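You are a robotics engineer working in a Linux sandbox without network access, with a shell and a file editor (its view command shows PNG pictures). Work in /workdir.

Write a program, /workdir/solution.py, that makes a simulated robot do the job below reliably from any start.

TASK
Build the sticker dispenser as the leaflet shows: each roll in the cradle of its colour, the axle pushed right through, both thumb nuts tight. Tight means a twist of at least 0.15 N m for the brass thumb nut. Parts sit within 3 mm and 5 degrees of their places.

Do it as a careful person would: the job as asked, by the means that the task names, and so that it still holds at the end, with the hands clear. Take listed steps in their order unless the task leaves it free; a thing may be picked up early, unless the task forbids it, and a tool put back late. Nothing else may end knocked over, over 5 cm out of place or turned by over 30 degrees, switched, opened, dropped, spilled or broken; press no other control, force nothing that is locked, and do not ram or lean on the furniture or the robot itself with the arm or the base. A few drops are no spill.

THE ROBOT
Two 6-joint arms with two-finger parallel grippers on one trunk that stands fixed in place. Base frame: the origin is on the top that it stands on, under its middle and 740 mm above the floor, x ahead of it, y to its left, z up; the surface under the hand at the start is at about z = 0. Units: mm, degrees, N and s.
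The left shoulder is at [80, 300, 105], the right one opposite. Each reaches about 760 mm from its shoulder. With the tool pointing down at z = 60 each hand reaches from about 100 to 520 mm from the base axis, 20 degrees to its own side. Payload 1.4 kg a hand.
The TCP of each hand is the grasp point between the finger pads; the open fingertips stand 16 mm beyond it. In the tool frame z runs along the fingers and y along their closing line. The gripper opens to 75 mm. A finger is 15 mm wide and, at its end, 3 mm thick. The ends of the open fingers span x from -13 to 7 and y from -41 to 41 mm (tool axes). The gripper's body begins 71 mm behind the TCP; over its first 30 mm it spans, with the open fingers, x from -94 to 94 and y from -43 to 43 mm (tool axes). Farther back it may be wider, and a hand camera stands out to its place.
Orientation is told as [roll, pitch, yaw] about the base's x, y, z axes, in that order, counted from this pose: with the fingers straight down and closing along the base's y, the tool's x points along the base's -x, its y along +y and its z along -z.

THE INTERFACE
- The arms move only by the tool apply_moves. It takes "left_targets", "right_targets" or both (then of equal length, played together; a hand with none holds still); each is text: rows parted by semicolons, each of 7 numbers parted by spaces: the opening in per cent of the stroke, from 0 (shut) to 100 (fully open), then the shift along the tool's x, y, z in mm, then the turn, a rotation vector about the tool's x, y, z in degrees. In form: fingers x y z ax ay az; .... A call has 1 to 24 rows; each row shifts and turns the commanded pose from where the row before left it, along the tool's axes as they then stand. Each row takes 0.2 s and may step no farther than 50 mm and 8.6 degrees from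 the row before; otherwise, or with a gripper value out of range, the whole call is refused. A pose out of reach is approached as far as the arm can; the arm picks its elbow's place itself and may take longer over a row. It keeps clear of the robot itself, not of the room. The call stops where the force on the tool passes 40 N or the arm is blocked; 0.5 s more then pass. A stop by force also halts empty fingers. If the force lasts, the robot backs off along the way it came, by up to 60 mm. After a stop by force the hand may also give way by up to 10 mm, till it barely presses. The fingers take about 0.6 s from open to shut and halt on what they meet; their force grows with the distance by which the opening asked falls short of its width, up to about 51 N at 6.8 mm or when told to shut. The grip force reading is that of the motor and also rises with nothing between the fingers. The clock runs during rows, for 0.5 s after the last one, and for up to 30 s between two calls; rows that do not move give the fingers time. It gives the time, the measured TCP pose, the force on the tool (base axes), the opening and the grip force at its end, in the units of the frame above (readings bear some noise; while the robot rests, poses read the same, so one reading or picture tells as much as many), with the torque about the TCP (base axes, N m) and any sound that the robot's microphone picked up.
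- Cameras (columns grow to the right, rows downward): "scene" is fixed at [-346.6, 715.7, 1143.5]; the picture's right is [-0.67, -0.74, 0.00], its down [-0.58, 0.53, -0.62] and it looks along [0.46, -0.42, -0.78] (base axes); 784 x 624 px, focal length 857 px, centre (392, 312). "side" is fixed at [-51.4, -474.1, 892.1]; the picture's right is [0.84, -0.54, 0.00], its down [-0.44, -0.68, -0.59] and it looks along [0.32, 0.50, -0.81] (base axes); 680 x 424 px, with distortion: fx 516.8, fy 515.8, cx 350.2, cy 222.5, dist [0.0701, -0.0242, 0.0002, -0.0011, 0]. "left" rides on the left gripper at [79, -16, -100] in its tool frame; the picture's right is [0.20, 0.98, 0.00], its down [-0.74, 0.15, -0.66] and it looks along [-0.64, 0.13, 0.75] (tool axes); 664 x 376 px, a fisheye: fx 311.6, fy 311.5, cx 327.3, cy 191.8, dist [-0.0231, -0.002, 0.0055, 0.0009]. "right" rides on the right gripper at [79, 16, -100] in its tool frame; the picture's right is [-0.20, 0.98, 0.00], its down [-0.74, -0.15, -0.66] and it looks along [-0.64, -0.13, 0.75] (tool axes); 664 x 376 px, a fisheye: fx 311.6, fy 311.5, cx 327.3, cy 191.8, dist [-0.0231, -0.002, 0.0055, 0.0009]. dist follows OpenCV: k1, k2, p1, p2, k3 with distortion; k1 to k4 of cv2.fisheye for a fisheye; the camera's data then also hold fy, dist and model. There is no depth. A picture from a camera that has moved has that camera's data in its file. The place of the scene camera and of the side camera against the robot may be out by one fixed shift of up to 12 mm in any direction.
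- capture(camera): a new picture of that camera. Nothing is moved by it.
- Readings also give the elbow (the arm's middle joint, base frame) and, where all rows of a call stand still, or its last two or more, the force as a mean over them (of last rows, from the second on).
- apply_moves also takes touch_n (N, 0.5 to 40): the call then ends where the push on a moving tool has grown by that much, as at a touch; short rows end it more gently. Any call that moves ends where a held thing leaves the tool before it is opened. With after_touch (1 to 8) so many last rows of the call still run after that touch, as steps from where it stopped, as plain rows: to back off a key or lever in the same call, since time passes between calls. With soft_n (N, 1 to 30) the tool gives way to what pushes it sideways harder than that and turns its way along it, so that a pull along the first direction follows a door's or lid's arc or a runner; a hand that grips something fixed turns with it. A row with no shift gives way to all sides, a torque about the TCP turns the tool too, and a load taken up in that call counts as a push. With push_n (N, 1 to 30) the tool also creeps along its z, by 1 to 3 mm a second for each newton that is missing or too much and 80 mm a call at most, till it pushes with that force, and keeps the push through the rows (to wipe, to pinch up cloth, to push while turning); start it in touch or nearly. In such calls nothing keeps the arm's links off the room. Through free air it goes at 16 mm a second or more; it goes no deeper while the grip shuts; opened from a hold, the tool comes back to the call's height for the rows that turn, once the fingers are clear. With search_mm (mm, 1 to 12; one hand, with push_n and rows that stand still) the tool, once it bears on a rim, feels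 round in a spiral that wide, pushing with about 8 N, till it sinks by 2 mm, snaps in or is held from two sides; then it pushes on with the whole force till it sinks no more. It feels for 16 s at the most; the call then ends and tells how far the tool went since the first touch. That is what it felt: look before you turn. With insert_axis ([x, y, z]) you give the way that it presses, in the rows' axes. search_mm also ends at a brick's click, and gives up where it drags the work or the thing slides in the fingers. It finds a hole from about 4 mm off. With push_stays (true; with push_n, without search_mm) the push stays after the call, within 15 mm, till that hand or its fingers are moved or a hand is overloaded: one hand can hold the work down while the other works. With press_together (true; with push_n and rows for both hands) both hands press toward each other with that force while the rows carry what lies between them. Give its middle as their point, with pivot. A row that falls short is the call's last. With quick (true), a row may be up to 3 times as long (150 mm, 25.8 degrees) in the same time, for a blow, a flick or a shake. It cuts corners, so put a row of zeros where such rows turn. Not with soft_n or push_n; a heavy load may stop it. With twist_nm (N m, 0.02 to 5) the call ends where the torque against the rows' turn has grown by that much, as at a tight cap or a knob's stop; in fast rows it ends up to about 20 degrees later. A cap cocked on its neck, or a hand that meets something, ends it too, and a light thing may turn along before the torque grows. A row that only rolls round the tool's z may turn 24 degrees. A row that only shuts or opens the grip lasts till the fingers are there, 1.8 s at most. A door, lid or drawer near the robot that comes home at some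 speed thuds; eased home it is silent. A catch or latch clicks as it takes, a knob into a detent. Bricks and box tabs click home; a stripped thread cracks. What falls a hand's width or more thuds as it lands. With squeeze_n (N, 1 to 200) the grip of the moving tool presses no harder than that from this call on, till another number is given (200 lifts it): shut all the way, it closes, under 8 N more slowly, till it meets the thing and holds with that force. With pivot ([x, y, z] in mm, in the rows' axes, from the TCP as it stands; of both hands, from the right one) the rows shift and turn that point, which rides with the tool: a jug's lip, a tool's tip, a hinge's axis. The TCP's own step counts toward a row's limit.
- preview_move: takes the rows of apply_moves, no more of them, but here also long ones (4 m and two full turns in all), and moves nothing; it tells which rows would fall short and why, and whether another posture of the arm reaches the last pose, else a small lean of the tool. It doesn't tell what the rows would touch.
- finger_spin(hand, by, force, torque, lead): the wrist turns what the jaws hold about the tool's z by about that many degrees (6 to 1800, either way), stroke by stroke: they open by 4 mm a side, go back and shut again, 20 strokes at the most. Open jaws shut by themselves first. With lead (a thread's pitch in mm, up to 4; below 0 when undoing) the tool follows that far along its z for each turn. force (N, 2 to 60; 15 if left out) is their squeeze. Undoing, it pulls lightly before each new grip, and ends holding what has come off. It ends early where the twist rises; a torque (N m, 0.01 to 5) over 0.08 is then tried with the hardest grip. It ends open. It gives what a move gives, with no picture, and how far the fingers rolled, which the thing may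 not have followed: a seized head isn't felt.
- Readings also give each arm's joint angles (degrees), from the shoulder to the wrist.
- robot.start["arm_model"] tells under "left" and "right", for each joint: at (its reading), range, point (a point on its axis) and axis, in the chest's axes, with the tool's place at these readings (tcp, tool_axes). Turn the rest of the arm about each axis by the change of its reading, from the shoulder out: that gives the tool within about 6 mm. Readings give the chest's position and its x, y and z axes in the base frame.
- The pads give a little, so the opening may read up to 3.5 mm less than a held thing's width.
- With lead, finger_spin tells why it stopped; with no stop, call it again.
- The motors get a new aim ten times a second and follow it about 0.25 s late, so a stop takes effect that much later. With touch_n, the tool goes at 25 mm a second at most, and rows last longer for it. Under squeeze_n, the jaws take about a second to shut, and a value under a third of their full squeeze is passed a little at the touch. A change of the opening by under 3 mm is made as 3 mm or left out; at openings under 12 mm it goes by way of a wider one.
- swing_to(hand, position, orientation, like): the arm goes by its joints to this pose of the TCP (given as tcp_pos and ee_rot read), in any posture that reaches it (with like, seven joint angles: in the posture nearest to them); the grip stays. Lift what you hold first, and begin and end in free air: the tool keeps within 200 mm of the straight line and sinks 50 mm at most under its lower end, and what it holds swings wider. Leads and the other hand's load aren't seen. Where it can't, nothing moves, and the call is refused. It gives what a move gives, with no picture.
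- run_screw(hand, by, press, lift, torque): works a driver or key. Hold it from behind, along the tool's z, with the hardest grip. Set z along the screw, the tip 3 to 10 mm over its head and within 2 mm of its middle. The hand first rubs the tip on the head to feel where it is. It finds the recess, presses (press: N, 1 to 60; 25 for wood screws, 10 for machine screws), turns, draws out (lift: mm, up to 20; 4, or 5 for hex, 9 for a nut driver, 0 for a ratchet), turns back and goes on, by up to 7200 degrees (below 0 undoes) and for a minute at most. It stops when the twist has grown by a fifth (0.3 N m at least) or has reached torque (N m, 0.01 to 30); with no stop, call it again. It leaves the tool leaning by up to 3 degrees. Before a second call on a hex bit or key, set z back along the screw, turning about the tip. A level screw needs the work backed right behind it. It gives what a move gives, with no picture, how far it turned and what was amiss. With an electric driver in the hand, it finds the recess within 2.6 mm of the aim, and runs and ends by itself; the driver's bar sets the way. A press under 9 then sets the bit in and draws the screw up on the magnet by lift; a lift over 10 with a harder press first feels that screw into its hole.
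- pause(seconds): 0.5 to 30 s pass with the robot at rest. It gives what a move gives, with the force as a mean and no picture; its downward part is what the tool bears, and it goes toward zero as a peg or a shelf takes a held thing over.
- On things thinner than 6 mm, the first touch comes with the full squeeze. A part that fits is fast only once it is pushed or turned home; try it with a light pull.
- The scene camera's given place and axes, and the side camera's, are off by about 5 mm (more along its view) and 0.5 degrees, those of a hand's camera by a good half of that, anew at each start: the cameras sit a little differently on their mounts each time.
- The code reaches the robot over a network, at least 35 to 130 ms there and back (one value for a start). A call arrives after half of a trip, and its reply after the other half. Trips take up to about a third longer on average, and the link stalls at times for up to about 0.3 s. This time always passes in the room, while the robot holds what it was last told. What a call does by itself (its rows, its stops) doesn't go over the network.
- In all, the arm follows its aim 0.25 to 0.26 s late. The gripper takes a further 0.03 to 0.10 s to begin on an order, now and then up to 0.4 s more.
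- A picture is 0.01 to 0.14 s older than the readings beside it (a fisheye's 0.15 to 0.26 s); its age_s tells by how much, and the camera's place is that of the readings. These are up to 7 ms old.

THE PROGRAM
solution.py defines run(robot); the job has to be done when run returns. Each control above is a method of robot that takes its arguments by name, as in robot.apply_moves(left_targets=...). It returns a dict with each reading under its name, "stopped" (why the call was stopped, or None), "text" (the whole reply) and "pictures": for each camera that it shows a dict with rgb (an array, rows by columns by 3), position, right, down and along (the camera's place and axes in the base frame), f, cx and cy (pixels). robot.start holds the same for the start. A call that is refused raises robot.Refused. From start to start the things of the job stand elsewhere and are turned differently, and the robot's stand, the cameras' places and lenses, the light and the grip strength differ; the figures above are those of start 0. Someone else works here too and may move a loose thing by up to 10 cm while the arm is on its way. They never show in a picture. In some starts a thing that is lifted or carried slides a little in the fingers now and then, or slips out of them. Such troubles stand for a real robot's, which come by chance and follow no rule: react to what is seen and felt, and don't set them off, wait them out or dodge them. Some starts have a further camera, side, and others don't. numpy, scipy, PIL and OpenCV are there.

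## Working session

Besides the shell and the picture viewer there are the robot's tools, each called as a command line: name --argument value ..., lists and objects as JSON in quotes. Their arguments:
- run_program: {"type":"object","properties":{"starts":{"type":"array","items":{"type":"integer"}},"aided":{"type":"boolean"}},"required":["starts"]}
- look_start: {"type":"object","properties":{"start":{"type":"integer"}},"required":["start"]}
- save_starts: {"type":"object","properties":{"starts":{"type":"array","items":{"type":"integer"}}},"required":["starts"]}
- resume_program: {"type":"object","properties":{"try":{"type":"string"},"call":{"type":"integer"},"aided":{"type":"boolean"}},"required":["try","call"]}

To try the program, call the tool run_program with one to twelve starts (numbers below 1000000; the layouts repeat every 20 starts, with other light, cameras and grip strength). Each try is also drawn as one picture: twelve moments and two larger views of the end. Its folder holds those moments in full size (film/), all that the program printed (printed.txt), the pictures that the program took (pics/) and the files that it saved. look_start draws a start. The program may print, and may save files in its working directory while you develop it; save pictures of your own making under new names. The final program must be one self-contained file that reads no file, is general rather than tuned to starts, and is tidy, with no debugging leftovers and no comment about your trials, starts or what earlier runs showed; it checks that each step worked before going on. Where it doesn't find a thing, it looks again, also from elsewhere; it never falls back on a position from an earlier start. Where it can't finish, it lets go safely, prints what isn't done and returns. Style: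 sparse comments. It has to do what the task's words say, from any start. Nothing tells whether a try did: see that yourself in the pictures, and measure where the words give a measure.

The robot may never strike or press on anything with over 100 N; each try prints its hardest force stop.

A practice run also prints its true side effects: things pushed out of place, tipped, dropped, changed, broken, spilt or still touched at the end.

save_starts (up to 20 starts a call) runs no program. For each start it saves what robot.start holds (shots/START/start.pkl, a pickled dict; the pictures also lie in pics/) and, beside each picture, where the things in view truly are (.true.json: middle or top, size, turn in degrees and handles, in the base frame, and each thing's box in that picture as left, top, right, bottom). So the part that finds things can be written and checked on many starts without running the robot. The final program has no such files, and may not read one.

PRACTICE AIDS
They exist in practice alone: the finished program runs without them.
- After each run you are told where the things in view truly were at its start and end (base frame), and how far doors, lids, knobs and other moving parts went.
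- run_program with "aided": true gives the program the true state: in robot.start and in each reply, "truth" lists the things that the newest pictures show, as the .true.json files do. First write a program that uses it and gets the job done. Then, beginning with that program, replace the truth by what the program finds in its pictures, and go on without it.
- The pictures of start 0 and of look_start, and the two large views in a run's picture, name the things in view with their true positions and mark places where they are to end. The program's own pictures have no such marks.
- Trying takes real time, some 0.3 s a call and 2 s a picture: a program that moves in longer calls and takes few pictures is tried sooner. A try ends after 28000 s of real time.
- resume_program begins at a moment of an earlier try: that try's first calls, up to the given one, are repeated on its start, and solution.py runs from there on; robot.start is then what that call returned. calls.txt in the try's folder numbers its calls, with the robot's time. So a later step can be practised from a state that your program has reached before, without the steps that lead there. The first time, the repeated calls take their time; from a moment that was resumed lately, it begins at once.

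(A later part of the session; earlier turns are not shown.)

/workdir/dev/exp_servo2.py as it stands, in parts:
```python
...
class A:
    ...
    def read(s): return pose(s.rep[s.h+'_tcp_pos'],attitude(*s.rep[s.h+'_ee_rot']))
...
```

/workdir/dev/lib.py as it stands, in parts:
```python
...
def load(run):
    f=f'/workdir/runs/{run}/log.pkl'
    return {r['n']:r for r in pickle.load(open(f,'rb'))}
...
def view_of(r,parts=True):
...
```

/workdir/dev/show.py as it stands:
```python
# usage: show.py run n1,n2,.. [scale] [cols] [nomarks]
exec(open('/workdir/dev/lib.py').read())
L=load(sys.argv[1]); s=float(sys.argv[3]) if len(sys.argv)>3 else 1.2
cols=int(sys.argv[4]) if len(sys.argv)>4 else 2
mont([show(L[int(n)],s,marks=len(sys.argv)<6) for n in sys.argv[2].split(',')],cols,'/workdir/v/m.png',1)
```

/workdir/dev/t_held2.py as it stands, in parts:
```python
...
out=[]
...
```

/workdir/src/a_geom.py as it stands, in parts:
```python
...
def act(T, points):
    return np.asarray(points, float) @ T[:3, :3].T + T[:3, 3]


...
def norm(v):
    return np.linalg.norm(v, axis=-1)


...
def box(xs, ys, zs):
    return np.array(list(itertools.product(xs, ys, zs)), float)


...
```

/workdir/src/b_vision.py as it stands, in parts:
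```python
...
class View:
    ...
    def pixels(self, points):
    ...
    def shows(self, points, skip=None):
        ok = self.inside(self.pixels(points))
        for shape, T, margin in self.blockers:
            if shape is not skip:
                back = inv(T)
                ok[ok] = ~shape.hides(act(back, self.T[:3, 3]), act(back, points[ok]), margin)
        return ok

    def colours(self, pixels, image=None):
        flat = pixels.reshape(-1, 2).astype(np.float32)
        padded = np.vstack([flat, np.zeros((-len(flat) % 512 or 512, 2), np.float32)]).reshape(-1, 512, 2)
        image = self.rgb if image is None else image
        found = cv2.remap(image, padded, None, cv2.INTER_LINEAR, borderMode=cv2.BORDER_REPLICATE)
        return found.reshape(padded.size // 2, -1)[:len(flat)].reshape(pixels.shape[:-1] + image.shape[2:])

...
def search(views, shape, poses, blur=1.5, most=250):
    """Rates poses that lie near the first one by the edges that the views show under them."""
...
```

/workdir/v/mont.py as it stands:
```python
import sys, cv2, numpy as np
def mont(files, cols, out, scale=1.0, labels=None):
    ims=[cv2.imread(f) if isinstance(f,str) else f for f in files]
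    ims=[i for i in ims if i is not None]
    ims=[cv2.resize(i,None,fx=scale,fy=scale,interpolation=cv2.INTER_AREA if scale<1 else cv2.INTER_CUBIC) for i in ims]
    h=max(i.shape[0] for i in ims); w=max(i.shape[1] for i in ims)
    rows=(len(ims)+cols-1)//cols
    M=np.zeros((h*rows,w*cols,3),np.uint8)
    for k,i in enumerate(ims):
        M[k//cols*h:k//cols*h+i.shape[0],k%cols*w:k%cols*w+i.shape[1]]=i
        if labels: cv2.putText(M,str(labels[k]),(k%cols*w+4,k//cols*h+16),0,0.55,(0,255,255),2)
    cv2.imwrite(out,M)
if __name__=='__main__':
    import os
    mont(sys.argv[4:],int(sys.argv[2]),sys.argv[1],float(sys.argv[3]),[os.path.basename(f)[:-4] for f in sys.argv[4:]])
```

View /workdir/v/m.png

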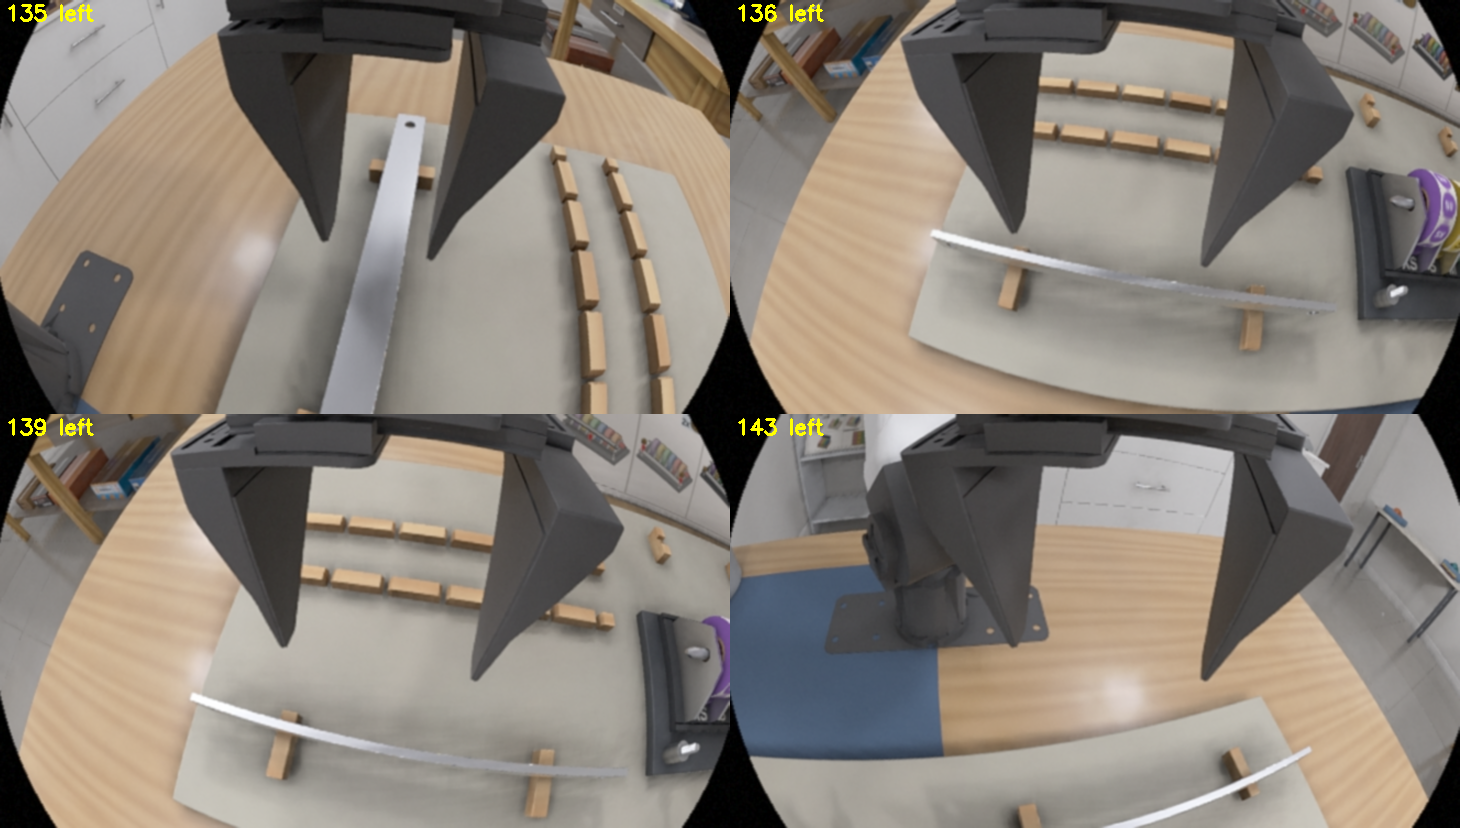

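```bash
cd /workdir; cat src/b_vision.py
```

```text
# ---------------------------------------------------------------- seeing

DARK, VIVID, PLAIN, LIGHT = range(4)
TINTS = {'purple': (277, 16, 0.28), 'yellow': (47, 6, 0.55), 'green': (126, 18, 0.3), 'blue': (219, 10, 0.45),
         'red': (2, 7, 0.55), 'orange': (25, 5.5, 0.62), 'brass': (41, 6, 0.66)}


class Shape:
    """Convex solids and hole rims in one frame, with sample points along their edges."""

    def __init__(self):
        self.solids = []
        self.faces = []
        self.corners = np.zeros((0, 3))
        self.rows = []
        self.painted = np.zeros((0, 6))

    def solid(self, corners, look=None, spacing=2.5, creases=False, hides=True):
        hull = ConvexHull(corners)
        normals = hull.equations[:, :3]
        if hides:
            planes = hull.equations[np.unique(hull.equations.round(4), axis=0, return_index=True)[1]]
            middle = (corners.min(0) + corners.max(0)) / 2
            self.solids.append((planes, middle, norm(corners - middle).max()))
            self.faces.append(corners[hull.simplices])
        for face, others in enumerate(hull.neighbors if look is not None else ()):
            for k, other in enumerate(others):
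                bend = normals[face] @ normals[other]
                if other > face and bend < 0.9995:
                    i, j = np.delete(hull.simplices[face], k)
                    self._edge(corners, i, j, normals[face], normals[other], look, spacing, creases and bend < 0.8)
        self.corners = np.vstack([self.corners, corners])
        return self

    def rim(self, corners, facing, look):
        for i in range(len(corners)):
            inward = 0.02 * unit(corners.mean(0) - corners[i])
            self._edge(corners, i, (i + 1) % len(corners), facing + inward, inward - facing, look, 99, None)
        self.corners = np.vstack([self.corners, corners])
        return self

    def paint(self, points, normals):
        self.painted = np.vstack([self.painted, np.hstack([points, unit(normals + 0 * points)])])
        return self

    def _edge(self, corners, i, j, n1, n2, look, spacing, crease):
        count = max(1, round(norm(corners[i] - corners[j]) / spacing))
        first = len(self.corners)
        for t in (np.arange(count) + 0.5) / count:
            self.rows.append((first + i, first + j, t, look, 2 if crease is None else crease, *n1, *n2))

    def done(self):
        rows = np.array(self.rows, float).reshape(-1, 11)
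        a, b = self.corners[rows[:, 0].astype(int)], self.corners[rows[:, 1].astype(int)]
        self.points, self.tangents = a + rows[:, 2:3] * (b - a), unit(b - a)
        self.look, self.mode = rows[:, 3].astype(int), rows[:, 4].astype(int)
        self.n1, self.n2 = rows[:, 5:8], rows[:, 8:]
        return self

    def beside(self, other, T):
        """The edges of this shape together with those of another at T."""
        both = Shape()
        both.points = np.vstack([self.points, act(T, other.points)])
        both.tangents, both.n1, both.n2 = (np.vstack([getattr(self, k), getattr(other, k) @ T[:3, :3].T]) for k in ('tangents', 'n1', 'n2'))
        both.look, both.mode = np.r_[self.look, other.look], None if self.mode is None else np.r_[self.mode, other.mode]
        return both

    def skin(self, *spacings):
        """Points spread over the solids' surfaces."""
        found = []
        for faces, spacing in zip(self.faces, itertools.cycle(spacings)):
            points = [faces.reshape(-1, 3)]
            for a, b, c in faces:
                n = int(max(norm(a - b), norm(b - c), norm(c - a)) / spacing * 1.5) + 1
                u, v = np.nonzero(np.add.outer(np.arange(n + 1), np.arange(n + 1)) <= n)
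                points.append(a + np.outer(u / n, b - a) + np.outer(v / n, c - a))
            points = np.vstack(points)
            found.append(points[np.unique(np.floor(points / spacing), axis=0, return_index=True)[1]])
        return np.vstack(found)

    def hides(self, eye, points, margin=0.0):
        """Which points cannot be seen from the eye, with every solid grown by the margin."""
        rays = points - eye
        lengths = norm(rays)
        hidden = np.zeros(len(points), bool)
        for planes, middle, radius in self.solids if len(points) else ():
            along = np.clip(rays @ (middle - eye) / lengths ** 2, 0, 1)
            near = np.flatnonzero(~hidden & (norm(eye + along[:, None] * rays - middle) < radius + 2 * abs(margin)))
            if len(near):
                slope = rays[near] @ planes[:, :3].T + 1e-9
                t = -(planes[:, :3] @ eye + planes[:, 3] - margin) / slope
                enter = np.where(slope < 0, t, 0).max(1)
                hidden[near] = enter < np.minimum(np.where(slope > 0, t, 1).min(1), 1)
        return hidden


class View:
    """A picture with its lens, its camera's pose T and the solids that stand in its way."""

    def __init__(self, picture):
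        self.lens = {k: v for k, v in picture.items() if k != 'rgb'}
        axes = np.array([picture['right'], picture['down'], picture['along']], float).T
        self.T = pose(picture['position'], Rotation.from_matrix(axes).as_matrix())
        self.rgb = cv2.GaussianBlur(picture['rgb'].astype(np.float32), (0, 0), 0.7)
        self.focal = np.array([picture['f'], picture.get('fy', picture['f'])])
        self.middle = np.array([picture['cx'], picture['cy']]) - 0.5
        self.fisheye = picture.get('model') == 'fisheye'
        self.blockers = []
        self.balance = np.ones(3)
        self.tints, self.gradients, self.open = {}, {}, {}

    def slopes(self, blur):
        """The gradients of brightness and of vividness."""
        if blur not in self.gradients:
            soft = cv2.GaussianBlur(self.rgb, (0, 0), blur)
            soft = np.dstack([soft.mean(2), np.ptp(soft, axis=2)])
            self.gradients[blur] = np.dstack([*np.gradient(soft, axis=(1, 0))]).astype(np.float32) * 2.5 * blur
        return self.gradients[blur]

    def tint(self, colour):
        """How much each pixel looks like the colour, from 0 to 1."""
        if colour not in self.tints:
            hue, sat, value = cv2.split(cv2.cvtColor((self.rgb * self.balance).astype(np.float32), cv2.COLOR_RGB2HSV))
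            middle, spread, least = TINTS[colour]
            off = abs((hue - middle + 180) % 360 - 180)
            self.tints[colour] = (np.clip(2 - off / spread, 0, 1) * np.clip((sat - least) / 0.12, 0, 1)
                                  * np.clip((value - 15) / 15, 0, 1)).astype(np.float32)
        return self.tints[colour]

    def _bent(self, theta):
        return theta * np.polyval([*self.lens['dist'][::-1], 1], theta ** 2)

    def pixels(self, points):
        p = act(inv(self.T), points)
        if self.fisheye:
            r = np.hypot(p[..., :1], p[..., 1:2]) + 1e-9
            xy = p[..., :2] / r * self._bent(np.minimum(np.arctan2(r, p[..., 2:]), 1.5))
        else:
            xy = np.clip(p[..., :2] / np.maximum(p[..., 2:], 1), -1.2, 1.2)
            if 'dist' in self.lens:
                r2 = (xy ** 2).sum(-1, keepdims=True)
                xy = xy * (1 + self.lens['dist'][0] * r2 + self.lens['dist'][1] * r2 ** 2)
        return xy * self.focal + self.middle

    def rays(self, pixels):
        xy = (np.asarray(pixels, float) - self.middle) / self.focal
        r = norm(xy)[..., None] + 1e-9
        theta = r if self.fisheye else np.arctan(r)
        for _ in range(4 if self.fisheye else 0):
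            theta = theta + r - self._bent(theta)
        return np.concatenate([xy / r * np.sin(theta), np.cos(theta)], -1) @ self.T[:3, :3].T

    def on_level(self, pixels, z):
        rays = self.rays(pixels)
        return self.T[:3, 3] + rays * (z - self.T[2, 3]) / np.minimum(rays[..., 2:], -1e-3)

    def inside(self, pixels, border=3):
        ok = ((pixels >= border) & (pixels <= np.array(self.rgb.shape[1::-1]) - 1 - border)).all(-1)
        return ok & (norm(pixels - self.middle) < 325 - border) if self.fisheye else ok

    def shows(self, points, skip=None):
        ok = self.inside(self.pixels(points))
        for shape, T, margin in self.blockers:
            if shape is not skip:
                back = inv(T)
                ok[ok] = ~shape.hides(act(back, self.T[:3, 3]), act(back, points[ok]), margin)
        return ok

    def colours(self, pixels, image=None):
        flat = pixels.reshape(-1, 2).astype(np.float32)
        padded = np.vstack([flat, np.zeros((-len(flat) % 512 or 512, 2), np.float32)]).reshape(-1, 512, 2)
        image = self.rgb if image is None else image
        found = cv2.remap(image, padded, None, cv2.INTER_LINEAR, borderMode=cv2.BORDER_REPLICATE)
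        return found.reshape(padded.size // 2, -1)[:len(flat)].reshape(pixels.shape[:-1] + image.shape[2:])

    def outline(self, shape, T):
        """Indices of the shape's edge points that should show, and their kind of contrast."""
        if shape.mode is None:
            return np.arange(len(shape.points)), shape.look
        eye = act(inv(T), self.T[:3, 3])
        sight = unit(eye - shape.points)
        f1, f2 = (sight * shape.n1).sum(1), (sight * shape.n2).sum(1)
        contour = np.where(shape.mode == 2, f1 > 0.2, f1 * f2 < 0)
        index = np.flatnonzero(contour | ((shape.mode == 1) & (f1 > 0.1) & (f2 > 0.1)))
        index = index[self.shows(act(T, shape.points[index]), shape)]
        index = index[~shape.hides(eye, shape.points[index] + 0.3 * sight[index], -0.15)]
        return index, np.where(contour[index], shape.look[index], PLAIN)

    def sketch(self, things):
        """The edges that these shapes show where they stand, as one shape that shows the same edges wherever it is put."""
        found, sketch = [(shape, T, *self.outline(shape, T)) for shape, T in things], Shape()
        sketch.points = np.vstack([act(T, shape.points[index]) for shape, T, index, _ in found])
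        sketch.tangents, sketch.n1, sketch.n2 = (np.vstack([getattr(shape, k)[index] @ T[:3, :3].T for shape, T, index, _ in found])
                                                 for k in ('tangents', 'n1', 'n2'))
        sketch.look, sketch.mode = np.concatenate([look for *_, look in found]), None
        return sketch

    def extent(self, sketch):
        """About how many pixels long the sketch's edges are."""
        return 4 * len(np.unique(self.pixels(sketch.points) // 4, axis=0))

    def edge_frames(self, shape, T, index):
        """Pixels of edge points and the picture's directions that point outward there."""
        points, tangents = act(T, shape.points[index]), shape.tangents[index] @ T[:3, :3].T
        across = unit(np.cross(tangents, points - self.T[:3, 3]))
        across *= np.sign((across * ((shape.n1 + shape.n2)[index] @ T[:3, :3].T)).sum(1) + 1e-9)[:, None]
        uv = self.pixels(points)
        normals = unit(self.pixels(points + 0.2 * tangents) - uv) @ [[0, 1], [-1, 0]]
        return uv, normals * np.sign(((self.pixels(points + 0.2 * across) - uv) * normals).sum(1) + 1e-12)[:, None]

    def contrast(self, uv, normals, look, reach):
        """How much like the expected edge the picture is, at whole pixels across each edge point."""
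        across = np.arange(-reach - 1, reach + 2)[None, :, None, None] * normals[:, None, None]
        along = np.array([-1.5, 0, 1.5])[None, None, :, None] * (normals @ [[0, 1], [-1, 0]])[:, None, None]
        rgb = self.colours(uv[:, None, None] + across + along).mean(2)
        rise = rgb[:, 2:] - rgb[:, :-2]
        vivid = np.ptp(rgb, axis=2)
        kinds = [rise.mean(2), vivid[:, :-2] - vivid[:, 2:], norm(rise) / 1.7, -rise.mean(2)]
        return np.maximum(np.choose(look[:, None], kinds), 0)

    def matches(self, shape, T, index, look, reach):
        """For each edge point the picture's nearest fitting edge: pixel, direction and weight."""
        uv, normals = self.edge_frames(shape, T, index)
        c = self.contrast(uv, normals, look, reach + 1)
        before, here, after = c[:, :-2], c[:, 1:-1], c[:, 2:]
        offsets = np.arange(-reach, reach + 1)
        merit = np.sqrt(here) * ((here >= before) & (here > after)) * np.exp(-(offsets / reach) ** 2)
        k = merit.argmax(1)
        before, here, after, merit = (a[np.arange(len(k)), k] for a in (before, here, after, merit))
        offset = offsets[k] + (after - before) / (2 * np.maximum(2 * here - before - after, 1e-3))
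        weight = (merit > 0) * np.clip((here - 3) / 15, 0, 1)
        return uv + np.clip(offset, -reach - 1, reach + 1)[:, None] * normals, normals, weight


class Fit:
    """A pose with its covariance, the count of edge points that the pictures bear out, and their lead over chance."""

    def __init__(self, T, count, shown, spread):
        self.T, self.count, self.shown, self.spread = T, count, shown, spread
        self.share, self.lead = count / max(shown, 1), count - 0.45 * shown


def align(views, shape, T, sigma, frame=None, reaches=(6, 4, 2, 2), start=None):
    """The pose near T at which the shape's edges lie on those of the views.

    sigma holds the expected errors (mm, degrees) along and about the axes of the frame.
    """
    frame = T if frame is None else frame
    local = inv(frame) @ T
    sigma = np.asarray(sigma, float)
    prior = np.linalg.inv(sigma) if sigma.ndim == 2 else np.diag(sigma ** -2)
    x = np.zeros(6) if start is None else gap(np.eye(4), inv(frame) @ start @ inv(local))
    for reach in reaches:
        now = frame @ nudge(x) @ local
        found = []
        for view in views:
            index, look = view.outline(shape, now)
            found.append((view, shape.points[index], *view.matches(shape, now, index, look, reach)))

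        def misses(x):
            now = frame @ nudge(x) @ local
            return np.concatenate([((v.pixels(act(now, p)) - uv) * n).sum(1) for v, p, uv, n, _ in found])

        weight = np.concatenate([f[4] for f in found])
        miss = misses(x)
        J = np.array([(misses(x + 0.01 * e) - miss) / 0.01 for e in np.eye(6)]).T
        for scale in (0.6, 0.4, 0.3, 0.3):
            w = weight / (1 + (miss / (scale * reach)) ** 2) ** 2 / 2
            H = J.T @ (J * w[:, None]) + prior
            step = -np.linalg.solve(H, J.T @ (w * miss) + prior @ x)
            x, miss = x + step, miss + J @ step
    return Fit(frame @ nudge(x) @ local, (weight * (abs(miss) < 1)).sum(), len(miss), np.linalg.inv(H))


def placed(poses, points):
    return points @ poses[:, :3, :3].transpose(0, 2, 1) + poses[:, None, :3, 3]


def search(views, shape, poses, blur=1.5, most=250):
    """Rates poses that lie near the first one by the edges that the views show under them."""
    total, count = np.zeros(len(poses)), 0
    for view in views:
        index, look = view.outline(shape, poses[0])
        keep = np.linspace(0, len(index) - 1, min(most, len(index))).astype(int)
        index, look = index[keep], look[keep]
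        normals = view.edge_frames(shape, poses[0], index)[1]
        uv = view.pixels(placed(poses, shape.points[index]))
        g = view.colours(uv, view.slopes(blur))
        light, vivid = (g[..., :2] * normals[:, :1] + g[..., 2:] * normals[:, 1:]).transpose(2, 0, 1)
        c = np.maximum(np.choose(look[None], [light, -vivid, np.hypot(light, vivid) / 2, -light]), 0)
        total += (c / (c + 20) * view.inside(uv)).sum(1)
        count += len(index)
    return total / (count + 15)


def coloured(views, shape, poses, colour):
    """Rates poses that lie near the first one by how much of the painted surface shows the colour."""
    total, count = np.zeros(len(poses)), 0
    points, normals = shape.painted[:, :3], shape.painted[:, 3:]
    for view in views:
        facing = (unit(act(inv(poses[0]), view.T[:3, 3]) - points) * normals).sum(1)
        keep = np.flatnonzero(facing > 0.2)
        keep = keep[view.shows(act(poses[0], points[keep]), shape)]
        total += view.colours(view.pixels(placed(poses, points[keep])), view.tint(colour)) @ facing[keep]
        count += facing[keep].sum()
    return total / (count + 2)


def around(T, frame, spans, steps):
    """T and a grid of poses about it, along and about the axes of the frame."""
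    axes = [np.arange(-(s // d), s // d + 1) * d if s else [0] for s, d in zip(spans, steps)]
    grid = np.array([(0,) * 6, *itertools.product(*axes)], float)
    return frame @ poses_of(grid[:, :3], turn(grid[:, 3:])) @ inv(frame) @ T
```

```bash
cd /workdir; for d in runs/0*_start*; do n=$(basename $d); grep -HE "slipped out|left the tool" $d/printed.txt 2>/dev/null | grep -v REPLY | sed "s/.*printed.txt:/$n /" ; done | cut -c1-100; echo; for d in runs/01[5-9]*_start* runs/02*_start*; do n=$(basename $d); grep -E "not where it was|has moved" $d/printed.txt | head -2| sed "s/^/$n /"; done | cut -c1-90
```

```text
010_start4 the green roll slipped out; trying again
014_start1 Trying again: the left arm halted: stopped in row 22 (left hand): the held thing left the
014_start1 Trying again: the left arm halted: stopped in row 24 (left hand): the held thing left the
014_start1 Trying again: the left arm halted: stopped in row 20 (left hand): the held thing left the
014_start1 Trying again: the left arm halted: stopped in row 19 (left hand): the held thing left the
014_start1 Trying again: the left arm halted: stopped in row 10 (left hand): the held thing left the
014_start1 Trying again: the left arm halted: stopped in row 19 (left hand): the held thing left the
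014_start15 Trying again: the left arm halted: stopped in row 9 (left hand): the held thing left the
014_start15 Trying again: the left arm halted: stopped in row 24 (left hand): the held thing left th
014_start15 Trying again: the left arm halted: stopped in row 15 (left hand): the held thing left th
014_start15 Trying again: the left arm halted: stopped in row 24 (left hand): the held thing left th
014_start15 Trying again: the left arm halted: stopped in row 18 (left hand): the held thing left th
015_start15 Trying again: the left arm halted: stopped in row 4 (left hand): the held thing left the
015_start2 Trying again: the right arm halted: stopped in row 8 (right hand): the held thing left th
016_start22 Trying again: the right arm halted: stopped in row 6 (right hand): the held thing left t
016_start22 Trying again: the right arm halted: stopped in row 9 (right hand): the held thing left t
016_start22 Trying again: the right arm halted: stopped in row 7 (right hand): the held thing left t
016_start22 Trying again: the right arm halted: stopped in row 13 (right hand): the held thing left 
016_start22 Trying again: the right arm halted: stopped in row 13 (right hand): the held thing left 
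016_start22 Trying again: the right arm halted: stopped in row 14 (right hand): the held thing left 
016_start26 Trying again: the right arm halted: stopped in row 6 (right hand): the held thing left t
016_start26 Trying again: the right arm halted: stopped in row 13 (right hand): the held thing left 
016_start26 Trying again: the right arm halted: stopped in row 24 (right hand): the held thing left 
016_start36 Trying again: the orange roll slipped out.
019_start42 Trying again: the thumb nut 2 slipped out.
019_start56 Trying again: the peel bar slipped out.
022_start58 Trying again: the green roll slipped out.
022_start58 Trying again: the red roll slipped out.
022_start60 Trying again: the right arm halted: stopped in row 1 (right hand): the held thing left t
026_start65 Trying again: the peel bar slipped out.
026_start71 Trying again: the thumb nut 2 slipped out.

016_start20 Trying again: the axle is not where it was.
016_start20 Trying again: the axle is not where it was.
016_start21 Trying again: the plate 1 has moved.
016_start21 Trying again: the plate 1 has moved.
016_start23 Trying again: the green roll has moved.
016_start35 Trying again: the axle is not where it was.
016_start35 Trying again: the axle is not where it was.
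019_start40 Trying again: the thumb nut 1 is not where it was.
019_start55 Trying again: the thumb nut 1 is not where it was.
022_start57 Trying again: the thumb nut 2 has moved.
022_start57 Trying again: the thumb nut 2 has moved.
022_start60 Trying again: the thumb nut 2 is not where it was.
026_start73 Trying again: the red roll is not where it was.
026_start73 Trying again: the thumb nut 2 is not where it was.
026_start74 Trying again: the thumb nut 1 is not where it was.
026_start75 Trying again: the axle is not where it was.
```

```bash
cd /workdir; for r in 014_start1 014_start15 015_start15 015_start2 016_start22 016_start26 022_start60; do echo -n "$r: "; awk '/^PLAN/{p=$2" "$3" "$4} /Trying.*held thing left/{printf "%s | ", p} END{print ""}' runs/$r/printed.txt; done; awk '/PLAN peel/{f=1} f' runs/019_start56/printed.txt | grep -E "PLAN|Trying|study|detect|refit peel" | head -8 | cut -c1-150; echo; grep -h "held plate" runs/02*/printed.txt runs/019*/printed.txt | python -c "
import sys,re,numpy as np
v=np.array([list(map(float,re.search(r'chg \[(.*)\]',l).group(1).split())) for l in sys.stdin]); print(len(v),(abs(v[:,1])>3).sum(),(abs(v[:,0])>3).sum(),(abs(v[:,2])>3).sum())"; for p in axle peel thumb roll; do grep -h "held.*$p" runs/02*/printed.txt runs/019*/printed.txt | python -c "
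import sys,re,numpy as np
v=np.array([list(map(float,re.search(r'chg \[(.*)\]',l).group(1).split())) for l in sys.stdin]); print('$p',len(v),(abs(v[:,1])>3).sum(),(abs(v[:,0])>3).sum(),(abs(v[:,2])>3).sum())"; done
```

```text
014_start1: thumb nut 1 | thumb nut 1 | thumb nut 1 | thumb nut 1 | thumb nut 1 | thumb nut 1 | 
014_start15: thumb nut 1 | thumb nut 1 | thumb nut 1 | thumb nut 1 | thumb nut 1 | 
015_start15: thumb nut 1 | 
015_start2: thumb nut 2 | 
016_start22: thumb nut 2 | thumb nut 2 | thumb nut 2 | thumb nut 2 | thumb nut 2 | thumb nut 2 | 
016_start26: thumb nut 2 | thumb nut 2 | thumb nut 2 | 
022_start60: thumb nut 2 | 
PLAN peel bar left cost 1.4 final w 20 z [-0.   -0.17 -0.98] [-0.   -0.17 -0.98] 0.1s
  refit peel bar ok 0.65 n125 [-80.2 294.4  26.4] off 295.3 mm 0.3 deg
Trying again: the peel bar slipped out.
  detect peel bar 0.58 [112] [-149.3  294.9   14.5] y [0.01 1.   0.04] z [ 0.12 -0.04  0.99] 3s
  study peel bar False 
  detect peel bar 0.39 [112, 115] [-149.9  231.2   10.9] y [ 0.  1. -0.] z [0.1  0.   0.99] 7s
  study peel bar False 
  detect peel bar 0.38 [112, 115] [-149.9  215.    10.9] y [ 0.  1. -0.] z [0.1 0.  1. ] 7s

615 2 0 0
axle 502 36 6 4
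peel 97 0 0 0
thumb 215 1 0 1
roll 581 22 6 12
```

```bash
cd /workdir; export OMP_NUM_THREADS=1; cat > dev/t_steel.py <<'E'
exec(open('/workdir/dev/lib.py').read())
rng=np.random.default_rng(0)
P=box((-6,0,6),np.arange(-100,101,10),[2.3]); ims=[]
for run in sorted(glob.glob('/workdir/runs/026_start*'))+sorted(glob.glob('/workdir/runs/019_start*')):
    if not os.path.exists(run+'/log.pkl'): continue
    L=load(run.split('/')[-1]); out=[];bo=[]
    for n,r in list(L.items())[2:60:2]:
        v=view_of(r)
        if 'peel bar' not in v.items: continue
        s,T=v.items['peel bar']; pts=act(T,P); ok=v.shows(pts,s)&(norm(pts-v.T[:3,3])<330)
        if ok.sum()<10: continue
        c=v.colours(v.pixels(pts[ok]))*v.balance
        q=np.vstack([pts[ok]*(1,1,0)+(dx,0,12.5) for dx in (-35,45)]); q=q[v.shows(q)]
        b=v.colours(v.pixels(q))*v.balance
        out.append(np.c_[(c[:,0]-c[:,2])/c.mean(1),c.mean(1)/np.median(b.mean(1))]); bo.append((b[:,0]-b[:,2])/b.mean(1))
    if out:
        o=np.vstack(out); b=np.concatenate(bo)
        print(run[-11:],len(o),'bar warm',np.percentile(o[:,0],[5,50,95]),'val',np.percentile(o[:,1],[5,50,95]),'board warm',np.percentile(b,[1,5,50]))
E
python dev/t_steel.py; python dev/show.py 019_start56 112,113,115,116 1.0 2 nomarks
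```

```text
026_start61 311 bar warm [-0.01 -0.01  0.  ] val [1.5  1.52 1.57] board warm [0.15 0.16 0.17]
026_start63 409 bar warm [-0.11 -0.07 -0.01] val [1.19 1.41 1.65] board warm [0.15 0.15 0.17]
026_start65 264 bar warm [0.02 0.02 0.06] val [1.32 1.36 1.5 ] board warm [0.16 0.16 0.17]
026_start67 213 bar warm [-0.06 -0.06  0.13] val [1.41 1.57 1.58] board warm [0.15 0.16 0.17]
026_start69 225 bar warm [-0.23 -0.19 -0.02] val [1.32 1.43 1.6 ] board warm [0.15 0.16 0.17]
026_start70 348 bar warm [-0.03 -0.01  0.03] val [0.9  1.43 1.46] board warm [0.14 0.15 0.16]
026_start71 287 bar warm [0.03 0.07 0.08] val [1.17 1.21 1.63] board warm [0.13 0.14 0.16]
026_start73 253 bar warm [-0.04 -0.03 -0.01] val [1.39 1.48 1.63] board warm [0.16 0.16 0.17]
026_start74 232 bar warm [-0.11 -0.08  0.13] val [0.79 1.39 1.53] board warm [0.15 0.15 0.17]
026_start75 286 bar warm [0.   0.   0.01] val [1.29 1.41 1.48] board warm [0.14 0.15 0.16]
026_start80 378 bar warm [-0.03 -0.03 -0.02] val [1.37 1.48 1.54] board warm [0.14 0.15 0.16]
019_start40 290 bar warm [0.02 0.06 0.08] val [1.36 1.38 1.41] board warm [0.15 0.16 0.17]
019_start41 270 bar warm [-0.01 -0.01  0.01] val [1.44 1.48 1.52] board warm [0.15 0.16 0.17]
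019_start42 282 bar warm [-0.05 -0.04 -0.04] val [1.53 1.58 1.61] board warm [0.16 0.16 0.17]
019_start43 264 bar warm [0.08 0.09 0.09] val [1.2  1.21 1.23] board warm [0.15 0.15 0.17]
019_start44 185 bar warm [-0.03 -0.03  0.01] val [1.32 1.34 1.39] board warm [0.14 0.15 0.16]
019_start45 209 bar warm [-0.15 -0.12 -0.1 ] val [1.38 1.4  1.43] board warm [0.12 0.13 0.15]
019_start46 211 bar warm [0.03 0.03 0.04] val [1.33 1.34 1.35] board warm [0.14 0.14 0.15]
019_start48 280 bar warm [0.04 0.05 0.06] val [1.5  1.52 1.54] board warm [0.16 0.16 0.17]
019_start52 262 bar warm [0.   0.   0.01] val [1.43 1.47 1.59] board warm [0.16 0.16 0.17]
019_start53 324 bar warm [0.04 0.06 0.09] val [1.26 1.4  1.46] board warm [0.15 0.16 0.17]
019_start55 330 bar warm [0.06 0.08 0.08] val [1.44 1.55 1.68] board warm [0.15 0.16 0.17]
019_start56 116 bar warm [0.01 0.01 0.02] val [1.55 1.58 1.61] board warm [0.16 0.17 0.18]
```

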